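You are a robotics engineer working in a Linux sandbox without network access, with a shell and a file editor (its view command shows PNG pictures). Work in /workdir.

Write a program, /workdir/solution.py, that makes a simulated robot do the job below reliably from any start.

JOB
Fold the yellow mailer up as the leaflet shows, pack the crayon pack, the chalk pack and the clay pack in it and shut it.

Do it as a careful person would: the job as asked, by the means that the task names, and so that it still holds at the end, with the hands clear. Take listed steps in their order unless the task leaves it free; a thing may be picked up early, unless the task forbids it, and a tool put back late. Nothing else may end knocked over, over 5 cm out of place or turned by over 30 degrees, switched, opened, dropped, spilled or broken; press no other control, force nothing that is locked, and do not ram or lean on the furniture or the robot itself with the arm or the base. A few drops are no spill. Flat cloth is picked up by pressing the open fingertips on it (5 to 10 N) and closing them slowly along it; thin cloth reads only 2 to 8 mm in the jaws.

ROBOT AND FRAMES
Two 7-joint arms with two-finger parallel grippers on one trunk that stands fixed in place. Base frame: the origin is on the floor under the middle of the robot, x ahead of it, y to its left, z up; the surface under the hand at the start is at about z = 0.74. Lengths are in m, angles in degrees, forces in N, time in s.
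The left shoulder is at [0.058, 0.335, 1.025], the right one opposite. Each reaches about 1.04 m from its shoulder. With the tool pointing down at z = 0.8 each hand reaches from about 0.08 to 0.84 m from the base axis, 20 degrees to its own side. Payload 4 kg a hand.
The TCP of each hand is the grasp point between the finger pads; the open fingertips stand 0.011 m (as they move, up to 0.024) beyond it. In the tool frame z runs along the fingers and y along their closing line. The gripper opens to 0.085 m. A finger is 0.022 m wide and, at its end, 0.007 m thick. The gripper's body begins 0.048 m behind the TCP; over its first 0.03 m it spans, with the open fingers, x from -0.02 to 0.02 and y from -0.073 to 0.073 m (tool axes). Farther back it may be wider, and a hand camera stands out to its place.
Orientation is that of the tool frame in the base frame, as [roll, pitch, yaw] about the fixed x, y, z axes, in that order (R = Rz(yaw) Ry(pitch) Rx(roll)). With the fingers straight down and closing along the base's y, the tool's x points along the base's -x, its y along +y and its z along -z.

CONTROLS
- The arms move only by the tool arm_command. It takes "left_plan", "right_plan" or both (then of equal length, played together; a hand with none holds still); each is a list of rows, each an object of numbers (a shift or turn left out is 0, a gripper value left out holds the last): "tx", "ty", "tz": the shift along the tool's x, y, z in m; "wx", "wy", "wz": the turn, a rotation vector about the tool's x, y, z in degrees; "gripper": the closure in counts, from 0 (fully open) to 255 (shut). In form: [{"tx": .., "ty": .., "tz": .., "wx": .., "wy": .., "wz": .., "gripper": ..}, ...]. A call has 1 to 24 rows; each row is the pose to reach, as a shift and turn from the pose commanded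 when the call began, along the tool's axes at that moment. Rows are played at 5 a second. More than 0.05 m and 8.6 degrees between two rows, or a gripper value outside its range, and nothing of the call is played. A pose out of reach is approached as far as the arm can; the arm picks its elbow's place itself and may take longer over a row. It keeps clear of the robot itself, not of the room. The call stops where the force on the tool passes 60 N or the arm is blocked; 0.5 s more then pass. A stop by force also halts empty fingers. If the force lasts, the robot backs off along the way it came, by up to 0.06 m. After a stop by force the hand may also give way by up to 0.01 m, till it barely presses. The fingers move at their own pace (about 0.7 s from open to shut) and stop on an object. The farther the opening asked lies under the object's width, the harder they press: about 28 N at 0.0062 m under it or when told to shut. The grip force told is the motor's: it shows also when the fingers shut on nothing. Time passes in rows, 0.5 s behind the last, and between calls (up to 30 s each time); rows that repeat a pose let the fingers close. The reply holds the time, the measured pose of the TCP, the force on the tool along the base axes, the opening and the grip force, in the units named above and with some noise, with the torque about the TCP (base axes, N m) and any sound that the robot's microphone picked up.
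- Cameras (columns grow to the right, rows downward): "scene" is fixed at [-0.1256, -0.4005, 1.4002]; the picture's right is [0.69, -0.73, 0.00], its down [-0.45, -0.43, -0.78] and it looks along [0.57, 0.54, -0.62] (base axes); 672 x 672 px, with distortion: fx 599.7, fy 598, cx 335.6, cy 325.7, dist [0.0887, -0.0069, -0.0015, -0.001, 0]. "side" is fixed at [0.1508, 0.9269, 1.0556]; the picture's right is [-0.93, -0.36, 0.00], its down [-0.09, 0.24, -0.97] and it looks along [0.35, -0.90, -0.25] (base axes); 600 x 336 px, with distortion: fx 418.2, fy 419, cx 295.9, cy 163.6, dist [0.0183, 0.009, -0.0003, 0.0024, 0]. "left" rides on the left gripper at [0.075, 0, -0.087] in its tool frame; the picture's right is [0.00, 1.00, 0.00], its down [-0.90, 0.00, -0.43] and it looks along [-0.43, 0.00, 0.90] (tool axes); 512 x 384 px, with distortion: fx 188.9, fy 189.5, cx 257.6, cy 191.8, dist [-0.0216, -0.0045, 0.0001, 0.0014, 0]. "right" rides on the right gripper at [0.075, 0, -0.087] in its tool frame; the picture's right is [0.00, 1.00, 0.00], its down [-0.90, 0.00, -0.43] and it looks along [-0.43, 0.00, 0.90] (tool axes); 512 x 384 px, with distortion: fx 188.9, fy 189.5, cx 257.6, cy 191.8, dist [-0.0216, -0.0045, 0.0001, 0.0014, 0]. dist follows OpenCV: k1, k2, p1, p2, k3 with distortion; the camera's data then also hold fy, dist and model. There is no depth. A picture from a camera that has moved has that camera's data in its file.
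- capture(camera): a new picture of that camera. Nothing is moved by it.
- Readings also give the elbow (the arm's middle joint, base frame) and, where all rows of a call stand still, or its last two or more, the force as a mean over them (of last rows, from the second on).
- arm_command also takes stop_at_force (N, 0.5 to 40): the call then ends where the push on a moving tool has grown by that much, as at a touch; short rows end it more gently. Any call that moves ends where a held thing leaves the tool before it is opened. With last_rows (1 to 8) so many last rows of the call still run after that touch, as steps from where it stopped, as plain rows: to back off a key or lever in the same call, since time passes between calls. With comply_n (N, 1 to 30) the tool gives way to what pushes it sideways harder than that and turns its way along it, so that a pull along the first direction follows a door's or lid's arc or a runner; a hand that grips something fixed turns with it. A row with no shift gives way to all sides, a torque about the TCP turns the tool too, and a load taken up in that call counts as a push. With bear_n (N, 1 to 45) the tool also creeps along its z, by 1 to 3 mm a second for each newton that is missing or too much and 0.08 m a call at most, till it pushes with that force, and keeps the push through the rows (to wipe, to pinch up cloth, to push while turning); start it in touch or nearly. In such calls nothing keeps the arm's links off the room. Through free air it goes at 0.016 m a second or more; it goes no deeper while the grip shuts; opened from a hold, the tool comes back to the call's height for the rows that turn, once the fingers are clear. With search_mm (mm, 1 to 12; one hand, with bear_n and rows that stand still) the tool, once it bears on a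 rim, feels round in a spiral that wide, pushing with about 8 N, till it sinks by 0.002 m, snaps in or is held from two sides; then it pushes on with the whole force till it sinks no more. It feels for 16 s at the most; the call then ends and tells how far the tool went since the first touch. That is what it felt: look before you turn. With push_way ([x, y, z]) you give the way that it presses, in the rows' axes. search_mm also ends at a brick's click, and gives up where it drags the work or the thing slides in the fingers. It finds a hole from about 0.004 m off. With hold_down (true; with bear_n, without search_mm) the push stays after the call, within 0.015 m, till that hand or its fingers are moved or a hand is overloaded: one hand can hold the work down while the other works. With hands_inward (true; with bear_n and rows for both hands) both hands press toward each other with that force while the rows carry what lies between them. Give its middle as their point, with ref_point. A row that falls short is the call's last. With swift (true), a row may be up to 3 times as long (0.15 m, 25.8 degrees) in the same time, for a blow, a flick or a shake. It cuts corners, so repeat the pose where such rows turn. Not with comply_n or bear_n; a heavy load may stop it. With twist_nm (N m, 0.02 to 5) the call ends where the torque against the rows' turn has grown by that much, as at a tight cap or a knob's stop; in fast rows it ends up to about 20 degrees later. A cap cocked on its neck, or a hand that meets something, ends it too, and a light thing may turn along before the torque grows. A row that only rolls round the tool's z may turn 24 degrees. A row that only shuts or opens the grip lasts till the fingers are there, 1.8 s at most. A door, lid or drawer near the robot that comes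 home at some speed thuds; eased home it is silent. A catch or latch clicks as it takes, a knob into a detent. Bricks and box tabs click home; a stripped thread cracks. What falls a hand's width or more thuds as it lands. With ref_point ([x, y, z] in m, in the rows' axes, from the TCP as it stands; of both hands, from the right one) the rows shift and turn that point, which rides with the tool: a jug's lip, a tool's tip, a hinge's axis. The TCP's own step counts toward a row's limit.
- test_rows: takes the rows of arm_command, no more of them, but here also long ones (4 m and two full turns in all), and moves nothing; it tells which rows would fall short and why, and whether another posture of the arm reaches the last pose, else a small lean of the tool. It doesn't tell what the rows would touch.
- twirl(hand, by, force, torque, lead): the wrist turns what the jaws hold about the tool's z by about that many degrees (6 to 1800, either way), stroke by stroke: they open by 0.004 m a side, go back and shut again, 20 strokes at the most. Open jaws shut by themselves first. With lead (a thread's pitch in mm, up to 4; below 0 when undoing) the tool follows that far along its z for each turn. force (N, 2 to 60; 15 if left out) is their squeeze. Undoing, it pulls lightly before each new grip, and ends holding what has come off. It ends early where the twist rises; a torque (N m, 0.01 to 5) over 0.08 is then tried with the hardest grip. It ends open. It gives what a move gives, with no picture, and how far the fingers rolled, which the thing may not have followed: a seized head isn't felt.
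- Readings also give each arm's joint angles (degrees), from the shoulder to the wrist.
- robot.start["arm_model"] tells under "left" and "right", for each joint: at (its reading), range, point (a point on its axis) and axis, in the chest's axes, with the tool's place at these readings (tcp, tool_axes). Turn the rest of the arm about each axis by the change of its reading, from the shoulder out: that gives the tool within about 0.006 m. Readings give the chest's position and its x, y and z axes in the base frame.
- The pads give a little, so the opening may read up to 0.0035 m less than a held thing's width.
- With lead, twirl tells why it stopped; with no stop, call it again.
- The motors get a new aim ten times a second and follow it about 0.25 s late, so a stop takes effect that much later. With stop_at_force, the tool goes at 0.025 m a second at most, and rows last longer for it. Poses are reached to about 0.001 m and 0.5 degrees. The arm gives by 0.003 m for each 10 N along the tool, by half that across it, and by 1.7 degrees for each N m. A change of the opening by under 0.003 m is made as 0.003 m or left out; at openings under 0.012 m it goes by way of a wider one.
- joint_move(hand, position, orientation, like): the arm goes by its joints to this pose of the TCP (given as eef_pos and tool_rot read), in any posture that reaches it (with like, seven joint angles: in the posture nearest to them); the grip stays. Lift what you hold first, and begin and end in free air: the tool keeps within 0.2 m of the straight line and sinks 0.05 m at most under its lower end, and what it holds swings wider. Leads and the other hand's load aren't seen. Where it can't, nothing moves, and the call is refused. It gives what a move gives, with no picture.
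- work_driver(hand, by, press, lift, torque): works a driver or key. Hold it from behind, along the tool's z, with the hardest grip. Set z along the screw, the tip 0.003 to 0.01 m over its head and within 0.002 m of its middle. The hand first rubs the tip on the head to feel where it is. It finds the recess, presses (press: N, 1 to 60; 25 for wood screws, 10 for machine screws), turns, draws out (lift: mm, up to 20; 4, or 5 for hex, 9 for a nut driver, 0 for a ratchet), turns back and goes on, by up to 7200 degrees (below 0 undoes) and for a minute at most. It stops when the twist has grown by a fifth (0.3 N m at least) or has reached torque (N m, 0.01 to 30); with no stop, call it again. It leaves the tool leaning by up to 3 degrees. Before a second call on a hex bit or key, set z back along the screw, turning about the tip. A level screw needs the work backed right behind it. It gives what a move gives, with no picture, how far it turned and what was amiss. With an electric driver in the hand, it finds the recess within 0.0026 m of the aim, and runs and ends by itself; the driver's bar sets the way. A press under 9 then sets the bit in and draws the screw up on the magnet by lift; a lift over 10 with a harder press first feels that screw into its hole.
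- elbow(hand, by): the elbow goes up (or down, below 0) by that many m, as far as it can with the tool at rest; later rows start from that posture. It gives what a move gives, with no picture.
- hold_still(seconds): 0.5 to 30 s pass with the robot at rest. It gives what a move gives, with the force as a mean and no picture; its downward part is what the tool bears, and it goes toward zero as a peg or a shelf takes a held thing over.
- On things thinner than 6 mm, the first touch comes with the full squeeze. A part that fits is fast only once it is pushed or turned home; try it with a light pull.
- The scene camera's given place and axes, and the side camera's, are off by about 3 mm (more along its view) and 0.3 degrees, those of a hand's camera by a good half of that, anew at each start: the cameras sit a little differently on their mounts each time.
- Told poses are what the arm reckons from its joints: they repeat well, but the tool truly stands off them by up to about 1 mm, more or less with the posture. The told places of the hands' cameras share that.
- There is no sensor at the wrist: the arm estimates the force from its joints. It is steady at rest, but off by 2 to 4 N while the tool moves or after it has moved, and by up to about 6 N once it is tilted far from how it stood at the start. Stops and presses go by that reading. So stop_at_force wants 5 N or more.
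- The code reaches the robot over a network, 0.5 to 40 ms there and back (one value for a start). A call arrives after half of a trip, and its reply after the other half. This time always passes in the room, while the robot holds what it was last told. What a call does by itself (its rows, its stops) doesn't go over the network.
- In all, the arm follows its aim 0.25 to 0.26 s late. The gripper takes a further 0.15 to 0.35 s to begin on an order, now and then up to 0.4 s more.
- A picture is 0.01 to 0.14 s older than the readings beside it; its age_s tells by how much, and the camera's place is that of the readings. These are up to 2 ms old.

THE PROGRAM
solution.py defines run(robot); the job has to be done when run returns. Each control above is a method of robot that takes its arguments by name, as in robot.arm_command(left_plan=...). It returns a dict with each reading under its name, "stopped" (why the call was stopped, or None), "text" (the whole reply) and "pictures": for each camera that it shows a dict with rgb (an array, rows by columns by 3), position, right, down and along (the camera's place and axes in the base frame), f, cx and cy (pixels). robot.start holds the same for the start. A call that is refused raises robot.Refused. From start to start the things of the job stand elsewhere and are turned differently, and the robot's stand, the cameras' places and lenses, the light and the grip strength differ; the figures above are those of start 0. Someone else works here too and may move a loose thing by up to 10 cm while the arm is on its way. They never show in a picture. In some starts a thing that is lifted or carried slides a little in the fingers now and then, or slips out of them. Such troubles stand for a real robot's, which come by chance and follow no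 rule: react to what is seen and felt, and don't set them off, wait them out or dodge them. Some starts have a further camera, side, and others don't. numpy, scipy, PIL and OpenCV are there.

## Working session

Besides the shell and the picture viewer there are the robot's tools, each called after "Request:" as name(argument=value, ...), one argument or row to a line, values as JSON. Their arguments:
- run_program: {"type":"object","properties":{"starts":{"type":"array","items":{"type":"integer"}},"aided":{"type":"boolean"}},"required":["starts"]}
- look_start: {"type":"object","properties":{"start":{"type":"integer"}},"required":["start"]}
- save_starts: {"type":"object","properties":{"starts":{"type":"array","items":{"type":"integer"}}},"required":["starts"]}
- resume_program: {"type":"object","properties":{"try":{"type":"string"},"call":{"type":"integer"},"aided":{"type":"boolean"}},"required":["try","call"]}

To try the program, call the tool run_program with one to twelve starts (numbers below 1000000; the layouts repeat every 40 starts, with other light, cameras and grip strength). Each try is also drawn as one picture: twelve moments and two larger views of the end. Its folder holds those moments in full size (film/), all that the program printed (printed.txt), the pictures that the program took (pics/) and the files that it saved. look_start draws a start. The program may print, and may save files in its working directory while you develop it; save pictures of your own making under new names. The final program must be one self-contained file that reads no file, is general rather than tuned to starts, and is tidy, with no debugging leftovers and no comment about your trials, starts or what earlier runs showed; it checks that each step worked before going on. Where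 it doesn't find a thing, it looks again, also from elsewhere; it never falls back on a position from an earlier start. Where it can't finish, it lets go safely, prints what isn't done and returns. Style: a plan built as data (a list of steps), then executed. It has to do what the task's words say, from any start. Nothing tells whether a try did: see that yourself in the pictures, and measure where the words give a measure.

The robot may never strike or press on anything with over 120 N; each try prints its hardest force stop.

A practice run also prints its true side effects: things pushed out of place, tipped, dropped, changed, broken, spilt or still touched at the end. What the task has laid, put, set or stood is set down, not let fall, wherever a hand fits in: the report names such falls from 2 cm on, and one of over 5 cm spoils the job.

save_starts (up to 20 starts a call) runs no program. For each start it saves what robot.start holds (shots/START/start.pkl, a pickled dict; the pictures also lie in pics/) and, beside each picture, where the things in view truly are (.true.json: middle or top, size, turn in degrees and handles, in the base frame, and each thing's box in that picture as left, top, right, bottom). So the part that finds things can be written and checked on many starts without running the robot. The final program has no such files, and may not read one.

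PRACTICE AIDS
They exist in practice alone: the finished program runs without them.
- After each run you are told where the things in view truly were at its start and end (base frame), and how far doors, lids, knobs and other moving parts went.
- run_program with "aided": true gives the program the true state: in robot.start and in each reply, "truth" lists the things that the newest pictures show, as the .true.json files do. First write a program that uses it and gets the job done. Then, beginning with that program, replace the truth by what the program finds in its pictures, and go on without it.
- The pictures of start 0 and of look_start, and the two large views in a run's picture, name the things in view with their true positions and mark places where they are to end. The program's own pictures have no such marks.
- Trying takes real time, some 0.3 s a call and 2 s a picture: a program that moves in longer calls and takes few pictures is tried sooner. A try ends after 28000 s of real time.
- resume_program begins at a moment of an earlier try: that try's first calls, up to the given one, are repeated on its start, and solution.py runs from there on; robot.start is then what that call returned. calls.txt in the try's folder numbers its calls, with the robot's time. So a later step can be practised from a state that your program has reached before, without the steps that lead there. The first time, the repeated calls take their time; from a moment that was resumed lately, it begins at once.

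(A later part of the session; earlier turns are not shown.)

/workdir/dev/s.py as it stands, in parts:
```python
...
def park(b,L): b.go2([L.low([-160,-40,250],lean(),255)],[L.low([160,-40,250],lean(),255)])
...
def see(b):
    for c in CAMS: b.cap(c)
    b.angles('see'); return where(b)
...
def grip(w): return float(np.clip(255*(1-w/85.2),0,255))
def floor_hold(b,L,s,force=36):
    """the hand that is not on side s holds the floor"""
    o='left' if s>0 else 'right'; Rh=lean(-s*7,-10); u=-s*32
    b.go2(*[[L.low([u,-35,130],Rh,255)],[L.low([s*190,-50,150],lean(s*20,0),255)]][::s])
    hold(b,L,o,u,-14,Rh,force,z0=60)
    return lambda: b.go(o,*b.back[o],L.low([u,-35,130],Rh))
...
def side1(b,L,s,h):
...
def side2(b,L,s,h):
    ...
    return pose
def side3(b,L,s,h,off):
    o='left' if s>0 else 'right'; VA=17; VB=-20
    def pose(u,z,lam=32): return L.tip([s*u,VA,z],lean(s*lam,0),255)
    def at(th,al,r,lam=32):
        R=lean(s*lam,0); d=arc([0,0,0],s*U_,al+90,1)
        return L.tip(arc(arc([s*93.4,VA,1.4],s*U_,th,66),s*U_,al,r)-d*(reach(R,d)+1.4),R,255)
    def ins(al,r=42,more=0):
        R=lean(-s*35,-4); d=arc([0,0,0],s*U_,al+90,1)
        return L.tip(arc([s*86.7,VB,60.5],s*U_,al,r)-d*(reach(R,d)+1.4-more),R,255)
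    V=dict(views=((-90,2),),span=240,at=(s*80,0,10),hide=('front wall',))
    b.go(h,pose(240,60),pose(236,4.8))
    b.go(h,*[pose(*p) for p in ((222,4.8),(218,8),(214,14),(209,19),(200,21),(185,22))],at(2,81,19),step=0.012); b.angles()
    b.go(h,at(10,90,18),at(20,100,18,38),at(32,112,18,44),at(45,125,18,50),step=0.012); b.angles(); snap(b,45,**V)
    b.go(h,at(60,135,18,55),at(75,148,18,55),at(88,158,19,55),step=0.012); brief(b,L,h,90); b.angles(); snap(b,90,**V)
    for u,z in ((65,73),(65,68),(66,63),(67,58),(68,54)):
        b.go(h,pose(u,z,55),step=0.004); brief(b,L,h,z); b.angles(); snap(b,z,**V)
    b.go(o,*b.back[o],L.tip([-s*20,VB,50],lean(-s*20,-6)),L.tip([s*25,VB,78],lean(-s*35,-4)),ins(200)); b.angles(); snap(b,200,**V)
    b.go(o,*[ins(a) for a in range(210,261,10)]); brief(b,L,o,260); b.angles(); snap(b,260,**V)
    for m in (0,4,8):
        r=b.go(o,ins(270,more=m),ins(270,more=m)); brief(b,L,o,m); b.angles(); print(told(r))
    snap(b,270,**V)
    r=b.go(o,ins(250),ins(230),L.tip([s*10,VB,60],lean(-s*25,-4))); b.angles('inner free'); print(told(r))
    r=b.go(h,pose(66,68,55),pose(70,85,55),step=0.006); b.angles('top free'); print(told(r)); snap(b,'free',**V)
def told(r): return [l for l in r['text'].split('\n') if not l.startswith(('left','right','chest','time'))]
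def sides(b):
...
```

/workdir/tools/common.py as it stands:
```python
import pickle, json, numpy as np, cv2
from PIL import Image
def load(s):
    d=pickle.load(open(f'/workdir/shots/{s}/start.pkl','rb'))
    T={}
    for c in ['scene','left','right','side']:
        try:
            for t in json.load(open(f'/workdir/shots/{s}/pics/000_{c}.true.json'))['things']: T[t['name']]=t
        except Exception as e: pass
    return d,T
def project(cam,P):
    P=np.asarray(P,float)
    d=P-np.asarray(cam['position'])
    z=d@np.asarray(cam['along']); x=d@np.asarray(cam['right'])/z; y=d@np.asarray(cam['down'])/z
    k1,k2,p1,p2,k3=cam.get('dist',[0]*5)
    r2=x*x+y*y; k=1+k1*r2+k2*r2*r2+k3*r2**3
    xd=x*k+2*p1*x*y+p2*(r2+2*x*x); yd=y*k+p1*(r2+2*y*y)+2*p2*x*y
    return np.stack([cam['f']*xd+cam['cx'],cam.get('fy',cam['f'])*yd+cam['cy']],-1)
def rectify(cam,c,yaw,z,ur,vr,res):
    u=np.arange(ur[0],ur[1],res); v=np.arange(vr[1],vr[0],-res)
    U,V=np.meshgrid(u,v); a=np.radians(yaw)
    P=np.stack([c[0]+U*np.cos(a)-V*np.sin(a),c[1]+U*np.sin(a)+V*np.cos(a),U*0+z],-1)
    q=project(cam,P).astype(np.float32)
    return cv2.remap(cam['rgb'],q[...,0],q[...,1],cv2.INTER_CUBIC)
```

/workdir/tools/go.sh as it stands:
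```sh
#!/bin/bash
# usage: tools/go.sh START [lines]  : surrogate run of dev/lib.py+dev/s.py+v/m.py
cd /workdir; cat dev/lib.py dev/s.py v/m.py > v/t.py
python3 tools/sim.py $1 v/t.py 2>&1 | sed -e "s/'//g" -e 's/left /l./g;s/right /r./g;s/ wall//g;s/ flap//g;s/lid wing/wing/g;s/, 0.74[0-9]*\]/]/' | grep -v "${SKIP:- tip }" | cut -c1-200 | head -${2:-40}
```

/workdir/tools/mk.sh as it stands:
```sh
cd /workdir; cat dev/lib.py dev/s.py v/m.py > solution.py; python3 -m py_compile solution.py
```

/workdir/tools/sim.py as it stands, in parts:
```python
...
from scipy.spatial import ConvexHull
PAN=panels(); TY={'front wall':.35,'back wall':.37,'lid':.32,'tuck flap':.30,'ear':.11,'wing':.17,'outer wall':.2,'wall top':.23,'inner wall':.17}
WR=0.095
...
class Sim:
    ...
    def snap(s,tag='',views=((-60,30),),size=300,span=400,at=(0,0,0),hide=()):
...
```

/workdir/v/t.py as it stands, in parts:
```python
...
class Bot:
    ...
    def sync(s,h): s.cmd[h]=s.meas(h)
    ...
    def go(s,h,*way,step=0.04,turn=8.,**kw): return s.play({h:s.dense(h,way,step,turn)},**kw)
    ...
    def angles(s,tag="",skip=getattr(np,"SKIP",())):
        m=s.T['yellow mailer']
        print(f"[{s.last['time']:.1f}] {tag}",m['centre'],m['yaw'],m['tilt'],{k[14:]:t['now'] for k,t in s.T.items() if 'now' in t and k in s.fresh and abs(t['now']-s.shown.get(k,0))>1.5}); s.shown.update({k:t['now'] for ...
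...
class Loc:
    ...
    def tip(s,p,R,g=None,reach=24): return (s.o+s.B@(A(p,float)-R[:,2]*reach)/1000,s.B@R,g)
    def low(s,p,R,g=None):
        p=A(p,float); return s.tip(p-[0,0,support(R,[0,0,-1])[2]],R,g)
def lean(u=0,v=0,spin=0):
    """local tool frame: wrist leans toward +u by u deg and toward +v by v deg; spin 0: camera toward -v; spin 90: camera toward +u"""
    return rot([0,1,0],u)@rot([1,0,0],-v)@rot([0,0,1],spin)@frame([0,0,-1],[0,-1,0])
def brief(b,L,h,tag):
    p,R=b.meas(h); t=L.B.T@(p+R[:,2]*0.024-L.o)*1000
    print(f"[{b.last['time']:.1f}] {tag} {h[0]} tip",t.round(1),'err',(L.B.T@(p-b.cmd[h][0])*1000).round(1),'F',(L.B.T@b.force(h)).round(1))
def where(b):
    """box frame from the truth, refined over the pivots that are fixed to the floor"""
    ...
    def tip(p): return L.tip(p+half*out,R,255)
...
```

View /workdir/v/s.png

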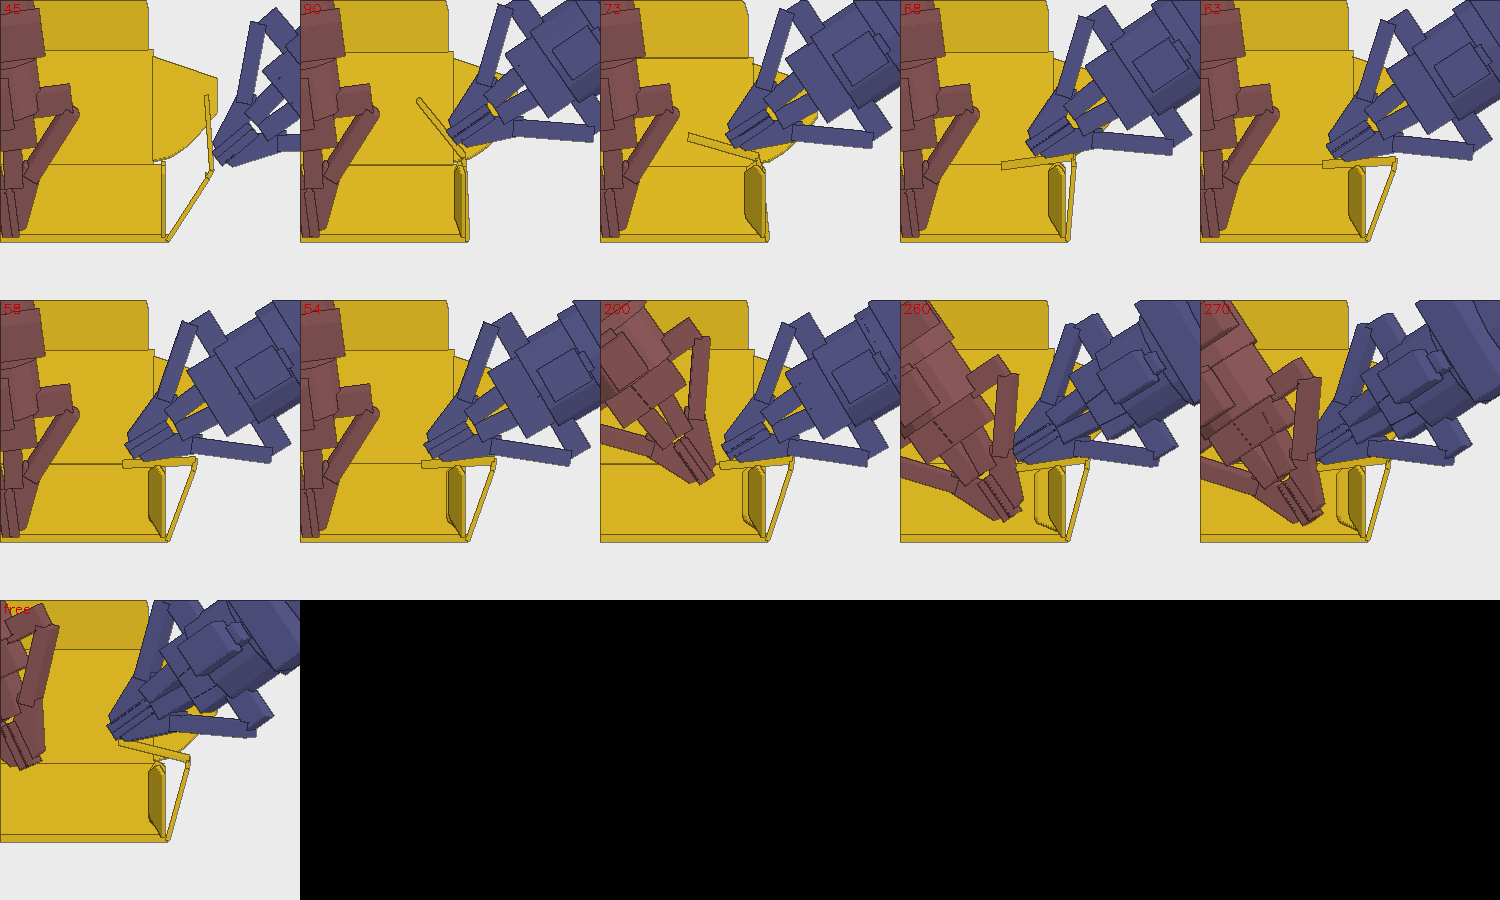

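```bash
cd /workdir; sed -i "s/'wall top':.23,'inner wall':.17/'wall top':.175,'inner wall':.16/" tools/sim.py
python3 - <<'E'
s=open('dev/s.py').read()
a=s.index("def side3("); e=s.index("def told(r)")
s=s[:a]+'''def seat(b,L,s,h,VB=-36):
    o='left' if s>0 else 'right'; R=lean(-s*52,-10)
    V=dict(views=((-90,2),(-90+s*80,25)),span=300,at=(s*60,0,30))
    b.go(o,L.low([-s*32,-14,12],lean(-s*7,-10)),L.tip([-s*32,-25,70],lean(-s*25,-10)),L.tip([s*0,VB,92],R),L.tip([s*100,VB,86],R)); snap(b,'',**V)
    p=b.cmd[h]; b.go(h,*[(p[0],p[1],grip(13))]*3); b.angles('eased'); print(b.last[h+'_opening'])
    for z in (72,66,60,54,48):
        r=b.go(o,L.tip([s*100,VB,z],R),step=0.004); brief(b,L,o,z); b.angles(); print(told(r))
    snap(b,'',**V)
    r=b.go(h,*[(p[0],p[1],255)]*4); b.angles('shut'); print(b.last[h+'_opening'],told(r))
    r=b.go(h,*[(p[0],p[1],grip(28))]*4); b.angles('open'); print(b.last[h+'_opening'],told(r))
    r=b.go(o,L.tip([s*100,VB,86],R),step=0.008); b.angles('top free'); print(told(r))
'''+s[e:]
open('dev/s.py','w').write(s)
E
cat > v/m.py <<'E'
CAMS=('scene',)
SIM=dict(box=(0.428,0.22,-95),fold={'front wall':72,'back wall':68,'ear':90,'inner wall':18.5,'tuck flap':19})
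def run(robot):
    b=Bot(robot); L=see(b); park(b,L); off=floor_hold(b,L,1)
    side1(b,L,1,'right'); side2(b,L,1,'right'); b.r.pics=[]; seat(b,where(b),1,'right')
E
SKIP='^\[\]' tools/go.sh 34 60 | cut -c1-150 | tail -28
```

```text
[22.1]  [0.4254, 0.2216] -96.3 0.0 {r.outer: 84.0, r.wall top: 5.5, r.inner: 7.6}
0.004547712522676025 []
   ## call 19 [] {r:palm>r.inner: 16.9, r:link>r.inner: 3.6, l:wedge>r.inner: 4.9}
   ## call 20 [] {l:wedge>r.inner: 4.9, r:palm>r.inner: 8.3, r:link>r.inner: 1.6}
[25.5] eased [0.426, 0.2457] -95.4 2.2 {r.outer: 52.6, r.wall top: 2.0, r.inner: 37.6, l.outer: 1.7}
0.013390799635343033
   ## call 21 [] {r:link>r.inner: 0.8}
[26.6] 72 l tip [ 99.8 -36.   72. ] err [-0.2 -0.   0. ] F [-0.6 -0.1  0.2]
[26.6]  [0.4262, 0.2459] -95.4 2.1 {}
   ## call 22 [] {l:wedge>r.front ear: 1.3, r:link>r.inner: 0.4}
[27.3] 66 l tip [ 99.8 -36.   65.9] err [-0.2  0.  -0.1] F [-0.4  0.  -0. ]
[27.3]  [0.4267, 0.2491] -95.4 1.1 {r.outer: 50.3, r.inner: 41.4}
   ## call 23 [] {r:link>r.inner: 0.6, l:wedge>r.front ear: 4.4}
[28.0] 60 l tip [ 99.9 -36.   61.6] err [-0.1  0.   1.5] F [-1.1 -0.1  4. ]
[28.0]  [0.4269, 0.2509] -95.5 0.0 {r.inner: 43.1, l.outer: 0.0}
   ## call 24 [] {l:wedge>r.front ear: 20.7, r:link>r.inner: 1.4}
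[28.7] 54 l tip [100.3 -35.9  61.9] err [-0.1  0.   7.5] F [-4.  -0.5 19. ]
[28.7]  [0.4268, 0.2509] -95.4 0.0 {}
   ## call 25 [] {l:wedge>r.front ear: 37.1, r:link>r.inner: 2.4}
[29.4] 48 l tip [100.9 -35.5  62.4] err [ 0.4  0.4 13.6] F [-6.1 -0.3 33.6]
[29.4]  [0.4258, 0.2515] -94.9 0.1 {r.front ear: 87.7, r.outer: 48.3}
   ## call 26 [] {l:wedge>r.front ear: 38.8}
[30.5] shut [0.4264, 0.2508] -95.2 0.0 {back: 69.5, r.front ear: 91.8}
0.003004587268786021 []
   ## call 27 [] {l:wedge>r.front ear: 38.0, r:link>r.inner: 5.5}
[31.6] open [0.4259, 0.2511] -94.9 0.0 {r.front ear: 78.5, r.outer: 44.9, r.wall top: 0.4, r.inner: 46.3}
0.028000000000000063 []
   ## call 28 [] {l:wedge>r.front ear: 25.3}
```

View /workdir/v/s.png

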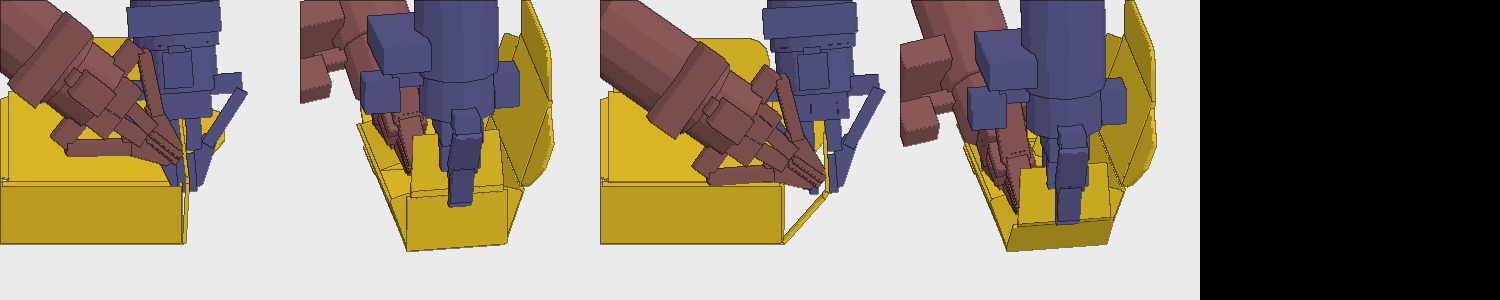

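```bash
cd /workdir; tail -8 runs/030_start34/calls.txt | tr '\n' ';' | sed 's/ s arm_command//g'
cat > v/m.py <<'E'
CAMS=('scene','right')
def run(robot):
    b=Bot(robot); L=see(b); p,R=b.cmd['left']; b.go('left',(p+[0,0,0.025],R),step=0.008); b.sync('left')
    seat(b,L,1,'right'); see(b)
E
tools/mk.sh
```

```text
205 281.9;206 283.0;207 284.6;208 284.6 s capture;209 284.6 s capture;210 286.4;211 286.4 s capture;212 286.5 s capture;
```

Request:
resume_program(
  try="030_start34",
  call=207,
  aided=true,
)

```text
start 34: the program ran to its end; ended at 302 s after 15 calls; force stops 0; side effects: kit box right side is still touched; kit box right inner is still touched; picture: runs/031_start34/film.png
truly, at the start (base frame, m): yellow mailer middle [0.352, 0.158, 0.741], turned -92.0 degrees; crayon pack middle [0.34, -0.212, 0.753], turned -85.0 degrees; yellow mailer inside top [0.356, 0.158, 0.743], turned -92.0 degrees; chalk pack middle [0.42, -0.211, 0.753], turned -94.0 degrees; clay pack middle [0.5, -0.21, 0.753], turned -86.0 degrees; yellow mailer lid middle [0.507, 0.152, 0.741], turned to -0.0 degrees (shut 90.0, open 0.0); yellow mailer tuck flap middle [0.58, 0.149, 0.741], turned to -0.0 degrees (shut 90.0, open 0.0); yellow mailer left lid wing middle [0.511, 0.255, 0.741], turned to 0.0 degrees (shut 90.0, open 0.0); yellow mailer back wall middle [0.43, 0.155, 0.741], turned to -0.0 degrees (shut 90.0, open 0.0); yellow mailer right lid wing middle [0.503, 0.049, 0.741], turned to 0.0 degrees (shut 90.0, open 0.0); yellow mailer left back ear middle [0.433, 0.266, 0.741], turned to 0.0 degrees (shut 90.0, open 0.0); art goods tray middle [0.42, -0.211, 0.747], turned -89.0 degrees; mailer leaflet middle [0.758, 0.158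, 0.873], turned -86.0 degrees; yellow mailer right back ear middle [0.425, 0.044, 0.741], turned to 0.0 degrees (shut 90.0, open 0.0); green plug middle [0.527, -0.377, 0.746], turned -90.0 degrees; yellow mailer left outer wall middle [0.356, 0.281, 0.741], turned to -0.0 degrees (shut 90.0, open 0.0)
truly, at the end (base frame, m): yellow mailer middle [0.427, 0.207, 0.741], turned -94.0 degrees; crayon pack middle [0.34, -0.212, 0.753], turned -85.0 degrees; yellow mailer inside top [0.431, 0.207, 0.743], turned -94.0 degrees; chalk pack middle [0.42, -0.211, 0.753], turned -94.0 degrees; clay pack middle [0.5, -0.21, 0.753], turned -86.0 degrees; yellow mailer right inner wall middle [0.422, 0.132, 0.78], turned to 100.2 degrees (shut 90.0, open 0.0); yellow mailer right wall top middle [0.421, 0.115, 0.803], turned to 52.3 degrees (shut 90.0, open 0.0); yellow mailer right outer wall middle [0.42, 0.113, 0.771], turned to 88.5 degrees (shut 90.0, open 0.0); yellow mailer right back ear middle [0.456, 0.115, 0.774], turned to 89.0 degrees (shut 90.0, open 0.0); yellow mailer right front ear middle [0.383, 0.12, 0.775], turned to 89.0 degrees (shut 90.0, open 0.0); yellow mailer right lid wing middle [0.494, 0.099, 0.845], turned to 1.4 degrees (shut 90.0, open 0.0); yellow mailer front wall middle [0.368, 0.211, 0.769], turned to 70.7 degrees (shut 90.0, open 0.0); yellow mailer back wall middle [0.483, 0.203, 0.77], turned to 75.9 degrees (shut 90.0, open 0.0); yellow mailer lid middle [0.501, 0.202, 0.845], turned to 0.3 degrees (shut 90.0, open 0.0); yellow mailer tuck flap middle [0.51, 0.201, 0.917], turned to 19.2 degrees (shut 90.0, open 0.0); yellow mailer left front ear middle [0.395, 0.299, 0.775], turned to 90.7 degrees (shut 90.0, open 0.0)
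truly, parts that move: yellow mailer lid turns from 90 (shut) to 0 (open) degrees: -0 at the start, -0 to 0.5 on the way, 0.3 at the end; yellow mailer tuck flap turns from 90 (shut) to 0 (open) degrees: -0 at the start, -0 to 19.3 on the way, 19.2 at the end; yellow mailer left lid wing turns from 90 (shut) to 0 (open) degrees: 0 at the start, 0 to 0 on the way, 0 at the end; yellow mailer back wall turns from 90 (shut) to 0 (open) degrees: -0 at the start, -0 to 75.9 on the way, 75.9 at the end; yellow mailer right lid wing turns from 90 (shut) to 0 (open) degrees: 0 at the start, 0 to 1.5 on the way, 1.4 at the end; yellow mailer left back ear turns from 90 (shut) to 0 (open) degrees: 0 at the start, 0 to 90.3 on the way, 90.3 at the end; yellow mailer right back ear turns from 90 (shut) to 0 (open) degrees: 0 at the start, 0 to 120 on the way, 89 at the end; yellow mailer left outer wall turns from 90 (shut) to 0 (open) degrees: -0 at the start, -0 to 0.1 on the way, 0.1 at the end
[284.6] see [0.429, 0.22, 0.741] -95.0 0 {'right wall top': 59.6, 'right inner wall': 120.0, 'right outer wall': 90.3, 'right back ear': 89.8, 'right front ear': 89.8, 'front wall': 71.2, 'left front ear': 90.8, 'left back ear': 90.3, 'back wall': 74.0}
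[290.1] eased [0.429, 0.217, 0.742] -95.0 0 {'right wall top': 49.9, 'tuck flap': 19.3}
0.014
[291.4] 72 l tip [100.7 -34.9  72.2] err [0.6 1.1 0.1] F [-1.7 -0.9 -0.9]
[291.4]  [0.428, 0.218, 0.741] -95.0 0 {}
[]
[292.4] 66 l tip [ 99.6 -35.3  69.1] err [-0.5  0.7  2.9] F [-3.3 -1.8  7.2]
[292.4]  [0.428, 0.218, 0.742] -95.0 1 {}
[]
[293.3] 60 l tip [100.2 -35.3  68.8] err [-0.   0.6  8.5] F [-5.6 -2.3 22.6]
[293.3]  [0.428, 0.217, 0.743] -95.0 1 {}
[]
[294.2] 54 l tip [100.4 -35.3  68.7] err [ 0.1  0.5 14.2] F [-8.2 -3.3 35. ]
[294.2]  [0.428, 0.217, 0.744] -95.0 1 {'right wall top': 53.1, 'right inner wall': 117.8}
[]
[295.2] 48 l tip [101.  -35.1  68.4] err [ 0.6  0.7 19.7] F [-10.9  -5.6  49.8]
[295.2]  [0.428, 0.217, 0.744] -94.0 2 {'right wall top': 55.0}
[]
[297.1] shut [0.428, 0.217, 0.742] -94.0 1 {'right wall top': 57.0, 'right inner wall': 122.4}
0.0091 []
[300.1] open [0.427, 0.216, 0.747] -94.0 4 {'right wall top': 62.0, 'right inner wall': 105.7, 'back wall': 75.9}
0.028 []
[301.6] top free [0.427, 0.207, 0.741] -94.0 0 {'right wall top': 52.3, 'right inner wall': 100.2, 'right outer wall': 88.5}
[]
[301.6] see [0.427, 0.207, 0.741] -94.0 0 {}
```

```bash
cd /workdir
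cat > v/m.py <<'E'
CAMS=('scene','right')
def run(robot):
    b=Bot(robot); L=see(b); p,R=b.cmd['left']; b.go('left',(p+[0,0,0.025],R),step=0.008); b.sync('left')
    h='left'; s=-1; R=lean(-20,0)
    def go(*pts,tag='',**k):
        r=b.go(h,*[L.tip(p,R) for p in pts],**k); brief(b,L,h,tag); b.angles(); print(told(r) or '',end='')
    go([-40,-25,110],[-40,-110,110],[-20,-100,42])
    go([-20,-72,42]); go([-20,-60,42],step=0.004,tag='front'); go([-20,-56,42],step=0.004,tag='front')
    go([-20,-85,42],[-40,-100,110],[-200,-50,150],[-205,160,130],[-112,150,88])
    go([-112,90,88]); go([-112,62,90],step=0.005,tag='back'); go([-112,54,90],step=0.004,tag='back')
    go([-112,110,90],[-205,110,140],[-200,-30,150],[-40,-25,130])
    R=lean(-52,-10); go([0,-36,95],[100,-36,86])
    for z in (68,62,56,50): go([100,-36,z],step=0.004,tag=z)
    p=b.cmd['right']; go([100,-36,86],step=0.008)
    r=b.go('right',*[(p[0],p[1],grip(28))]*4); b.angles('open'); print(told(r)); see(b)
E
tools/mk.sh
```

```text
(no output)
```

Request:
resume_program(
  try="030_start34",
  call=207,
  aided=true,
)

```text
start 34: the program ran to its end; ended at 312 s after 21 calls; force stops 0; side effects: kit box right side is still touched; kit box right inner is still touched; picture: runs/032_start34/film.png
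truly, at the start (base frame, m): yellow mailer middle [0.352, 0.158, 0.741], turned -92.0 degrees; crayon pack middle [0.34, -0.212, 0.753], turned -85.0 degrees; yellow mailer inside top [0.356, 0.158, 0.743], turned -92.0 degrees; chalk pack middle [0.42, -0.211, 0.753], turned -94.0 degrees; clay pack middle [0.5, -0.21, 0.753], turned -86.0 degrees; yellow mailer lid middle [0.507, 0.152, 0.741], turned to -0.0 degrees (shut 90.0, open 0.0); yellow mailer tuck flap middle [0.58, 0.149, 0.741], turned to -0.0 degrees (shut 90.0, open 0.0); yellow mailer left lid wing middle [0.511, 0.255, 0.741], turned to 0.0 degrees (shut 90.0, open 0.0); yellow mailer back wall middle [0.43, 0.155, 0.741], turned to -0.0 degrees (shut 90.0, open 0.0); yellow mailer right lid wing middle [0.503, 0.049, 0.741], turned to 0.0 degrees (shut 90.0, open 0.0); yellow mailer left back ear middle [0.433, 0.266, 0.741], turned to 0.0 degrees (shut 90.0, open 0.0); art goods tray middle [0.42, -0.211, 0.747], turned -89.0 degrees; mailer leaflet middle [0.758, 0.158, 0.873], turned -86.0 degrees; yellow mailer right back ear middle [0.425, 0.044, 0.741], turned to 0.0 degrees (shut 90.0, open 0.0); green plug middle [0.527, -0.377, 0.746], turned -90.0 degrees; yellow mailer left outer wall middle [0.356, 0.281, 0.741], turned to -0.0 degrees (shut 90.0, open 0.0)
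truly, at the end (base frame, m): yellow mailer middle [0.428, 0.212, 0.741], turned -95.0 degrees; crayon pack middle [0.34, -0.212, 0.753], turned -85.0 degrees; yellow mailer inside top [0.432, 0.212, 0.743], turned -95.0 degrees; chalk pack middle [0.42, -0.211, 0.753], turned -94.0 degrees; clay pack middle [0.5, -0.21, 0.753], turned -86.0 degrees; yellow mailer right inner wall middle [0.422, 0.136, 0.78], turned to 103.2 degrees (shut 90.0, open 0.0); yellow mailer right wall top middle [0.42, 0.12, 0.803], turned to 49.5 degrees (shut 90.0, open 0.0); yellow mailer right outer wall middle [0.42, 0.118, 0.771], turned to 88.6 degrees (shut 90.0, open 0.0); yellow mailer right back ear middle [0.455, 0.119, 0.774], turned to 89.0 degrees (shut 90.0, open 0.0); yellow mailer right front ear middle [0.382, 0.125, 0.775], turned to 89.1 degrees (shut 90.0, open 0.0); yellow mailer right lid wing middle [0.491, 0.103, 0.845], turned to 1.4 degrees (shut 90.0, open 0.0); yellow mailer back wall middle [0.483, 0.207, 0.77], turned to 76.8 degrees (shut 90.0, open 0.0); yellow mailer front wall middle [0.369, 0.217, 0.769], turned to 70.6 degrees (shut 90.0, open 0.0); yellow mailer lid middle [0.5, 0.206, 0.845], turned to 0.7 degrees (shut 90.0, open 0.0); yellow mailer tuck flap middle [0.507, 0.205, 0.917], turned to 19.2 degrees (shut 90.0, open 0.0); yellow mailer left front ear middle [0.397, 0.304, 0.775], turned to 90.7 degrees (shut 90.0, open 0.0)
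truly, parts that move: yellow mailer lid turns from 90 (shut) to 0 (open) degrees: -0 at the start, -0 to 13.1 on the way, 0.7 at the end; yellow mailer tuck flap turns from 90 (shut) to 0 (open) degrees: -0 at the start, -0 to 19.2 on the way, 19.2 at the end; yellow mailer left lid wing turns from 90 (shut) to 0 (open) degrees: 0 at the start, 0 to 25.5 on the way, 8.6 at the end; yellow mailer back wall turns from 90 (shut) to 0 (open) degrees: -0 at the start, -0 to 76.9 on the way, 76.8 at the end; yellow mailer right lid wing turns from 90 (shut) to 0 (open) degrees: 0 at the start, 0 to 1.5 on the way, 1.4 at the end; yellow mailer left back ear turns from 90 (shut) to 0 (open) degrees: 0 at the start, 0 to 90.3 on the way, 90.3 at the end; yellow mailer right back ear turns from 90 (shut) to 0 (open) degrees: 0 at the start, 0 to 89.8 on the way, 89 at the end; yellow mailer left outer wall turns from 90 (shut) to 0 (open) degrees: -0 at the start, -0 to 0.1 on the way, 0.1 at the end
[284.6] see [0.429, 0.22, 0.741] -95.0 0 {'right wall top': 59.6, 'right inner wall': 120.0, 'right outer wall': 90.3, 'right back ear': 89.8, 'right front ear': 89.8, 'front wall': 71.2, 'left front ear': 90.8, 'left back ear': 90.3, 'back wall': 74.0}
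[288.4]  l tip [-19.6 -99.4  41.7] err [ 0.4  0.7 -0.3] F [-0.2 -0.1  0.5]
[288.4]  [0.429, 0.22, 0.742] -95.0 0 {}
[289.2]  l tip [-20.9 -73.5  41.4] err [-0.8 -1.3 -0.6] F [-3.4 -4.7  0.9]
[289.2]  [0.435, 0.218, 0.742] -96.0 0 {}
[290.3] front l tip [-21.4 -64.3  41.2] err [-1.3 -4.  -0.8] F [ -3.4 -10.1  -0.2]
[290.3]  [0.443, 0.216, 0.742] -99.0 0 {}
[291.1] front l tip [-21.7 -60.6  41.1] err [-1.7 -4.2 -0.9] F [ -5.5 -11.6  -0.4]
[291.1]  [0.446, 0.214, 0.741] -100.0 0 {}
[295.1]  l tip [-111.7  151.3   87.5] err [ 0.4  1.3 -0.5] F [-1.5  0.2  0.3]
[295.1]  [0.429, 0.22, 0.742] -95.0 0 {'right wall top': 57.9}
[296.1]  l tip [-111.9   90.5   87.8] err [ 0.2  0.5 -0.2] F [-0.6 -0.8  0.2]
[296.1]  [0.428, 0.22, 0.742] -95.0 0 {'lid': 3.1, 'left lid wing': 4.6}
[297.8] back l tip [-112.5   63.8   89.3] err [-0.5  1.8 -0.7] F [-2.   1.8 -1. ]
[297.8]  [0.426, 0.22, 0.742] -93.0 0 {'lid': 13.1, 'left lid wing': 16.1}
[298.8] back l tip [-112.6   55.7   89.6] err [-0.6  1.7 -0.4] F [-1.9  3.  -0.4]
[298.8]  [0.423, 0.221, 0.742] -92.0 0 {'back wall': 75.6, 'left lid wing': 25.5}
[302.1]  l tip [-40.3 -23.8 129.7] err [-0.2  1.3 -0.3] F [-2.5  0.3 -0.5]
[302.1]  [0.429, 0.22, 0.742] -95.0 0 {'lid': 1.0, 'left lid wing': 8.6, 'tuck flap': 19.2}
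[304.2]  l tip [ 99.7 -35.3  86.2] err [-0.4  0.8  0.1] F [-1.8 -1.3 -0.5]
[304.2]  [0.429, 0.219, 0.742] -95.0 0 {}
[305.8] 68 l tip [100.2 -34.8  71.2] err [0.1 1.2 3. ] F [-1.  -1.5  9.3]
[305.8]  [0.429, 0.22, 0.742] -95.0 0 {}
[306.7] 62 l tip [100.6 -34.8  71.2] err [0.4 1.1 8.9] F [-3.  -1.7 25.3]
[306.7]  [0.429, 0.22, 0.742] -95.0 0 {}
[307.6] 56 l tip [101.  -34.7  71.1] err [ 0.7  1.2 14.7] F [-6.2 -2.9 40.2]
[307.6]  [0.429, 0.22, 0.742] -95.0 0 {}
[308.6] 50 l tip [101.6 -34.7  71.2] err [ 1.2  1.1 20.6] F [-8.1 -4.1 53.9]
[308.6]  [0.429, 0.219, 0.743] -95.0 1 {}
[310.3]  l tip [ 99.7 -35.6  86.3] err [-0.3  0.5  0.2] F [-2.1 -0.8 -0.2]
[310.3]  [0.429, 0.22, 0.742] -95.0 0 {}
[312.0] open [0.428, 0.212, 0.741] -95.0 0 {'right wall top': 49.5, 'right inner wall': 103.2, 'right outer wall': 88.6}
[]
[312.0] see [0.428, 0.212, 0.741] -95.0 0 {}
```

```bash
cd /workdir; ls; wc -l dev/*.py tools/* v/m.py
```

```text
__pycache__
dev
pics
runs
shots
solution.py
start0
tools
v
   32 dev/ab.py
   18 dev/blank.py
   36 dev/c.py
   19 dev/e1.py
   18 dev/e2.py
   19 dev/e3.py
   30 dev/kin.py
  148 dev/lib.py
    2 dev/main.py
  133 dev/s.py
   29 dev/shape.py
    7 dev/x.py
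   34 tools/avg.py
   24 tools/common.py
   46 tools/dry.py
   13 tools/fing.py
    4 tools/go.sh
   25 tools/grip.py
    7 tools/lay.py
   11 tools/maps.py
    1 tools/mk.sh
   13 tools/mont.py
    3 tools/p.sh
   21 tools/reach.py
  172 tools/sim.py
   15 v/m.py
  880 total
```

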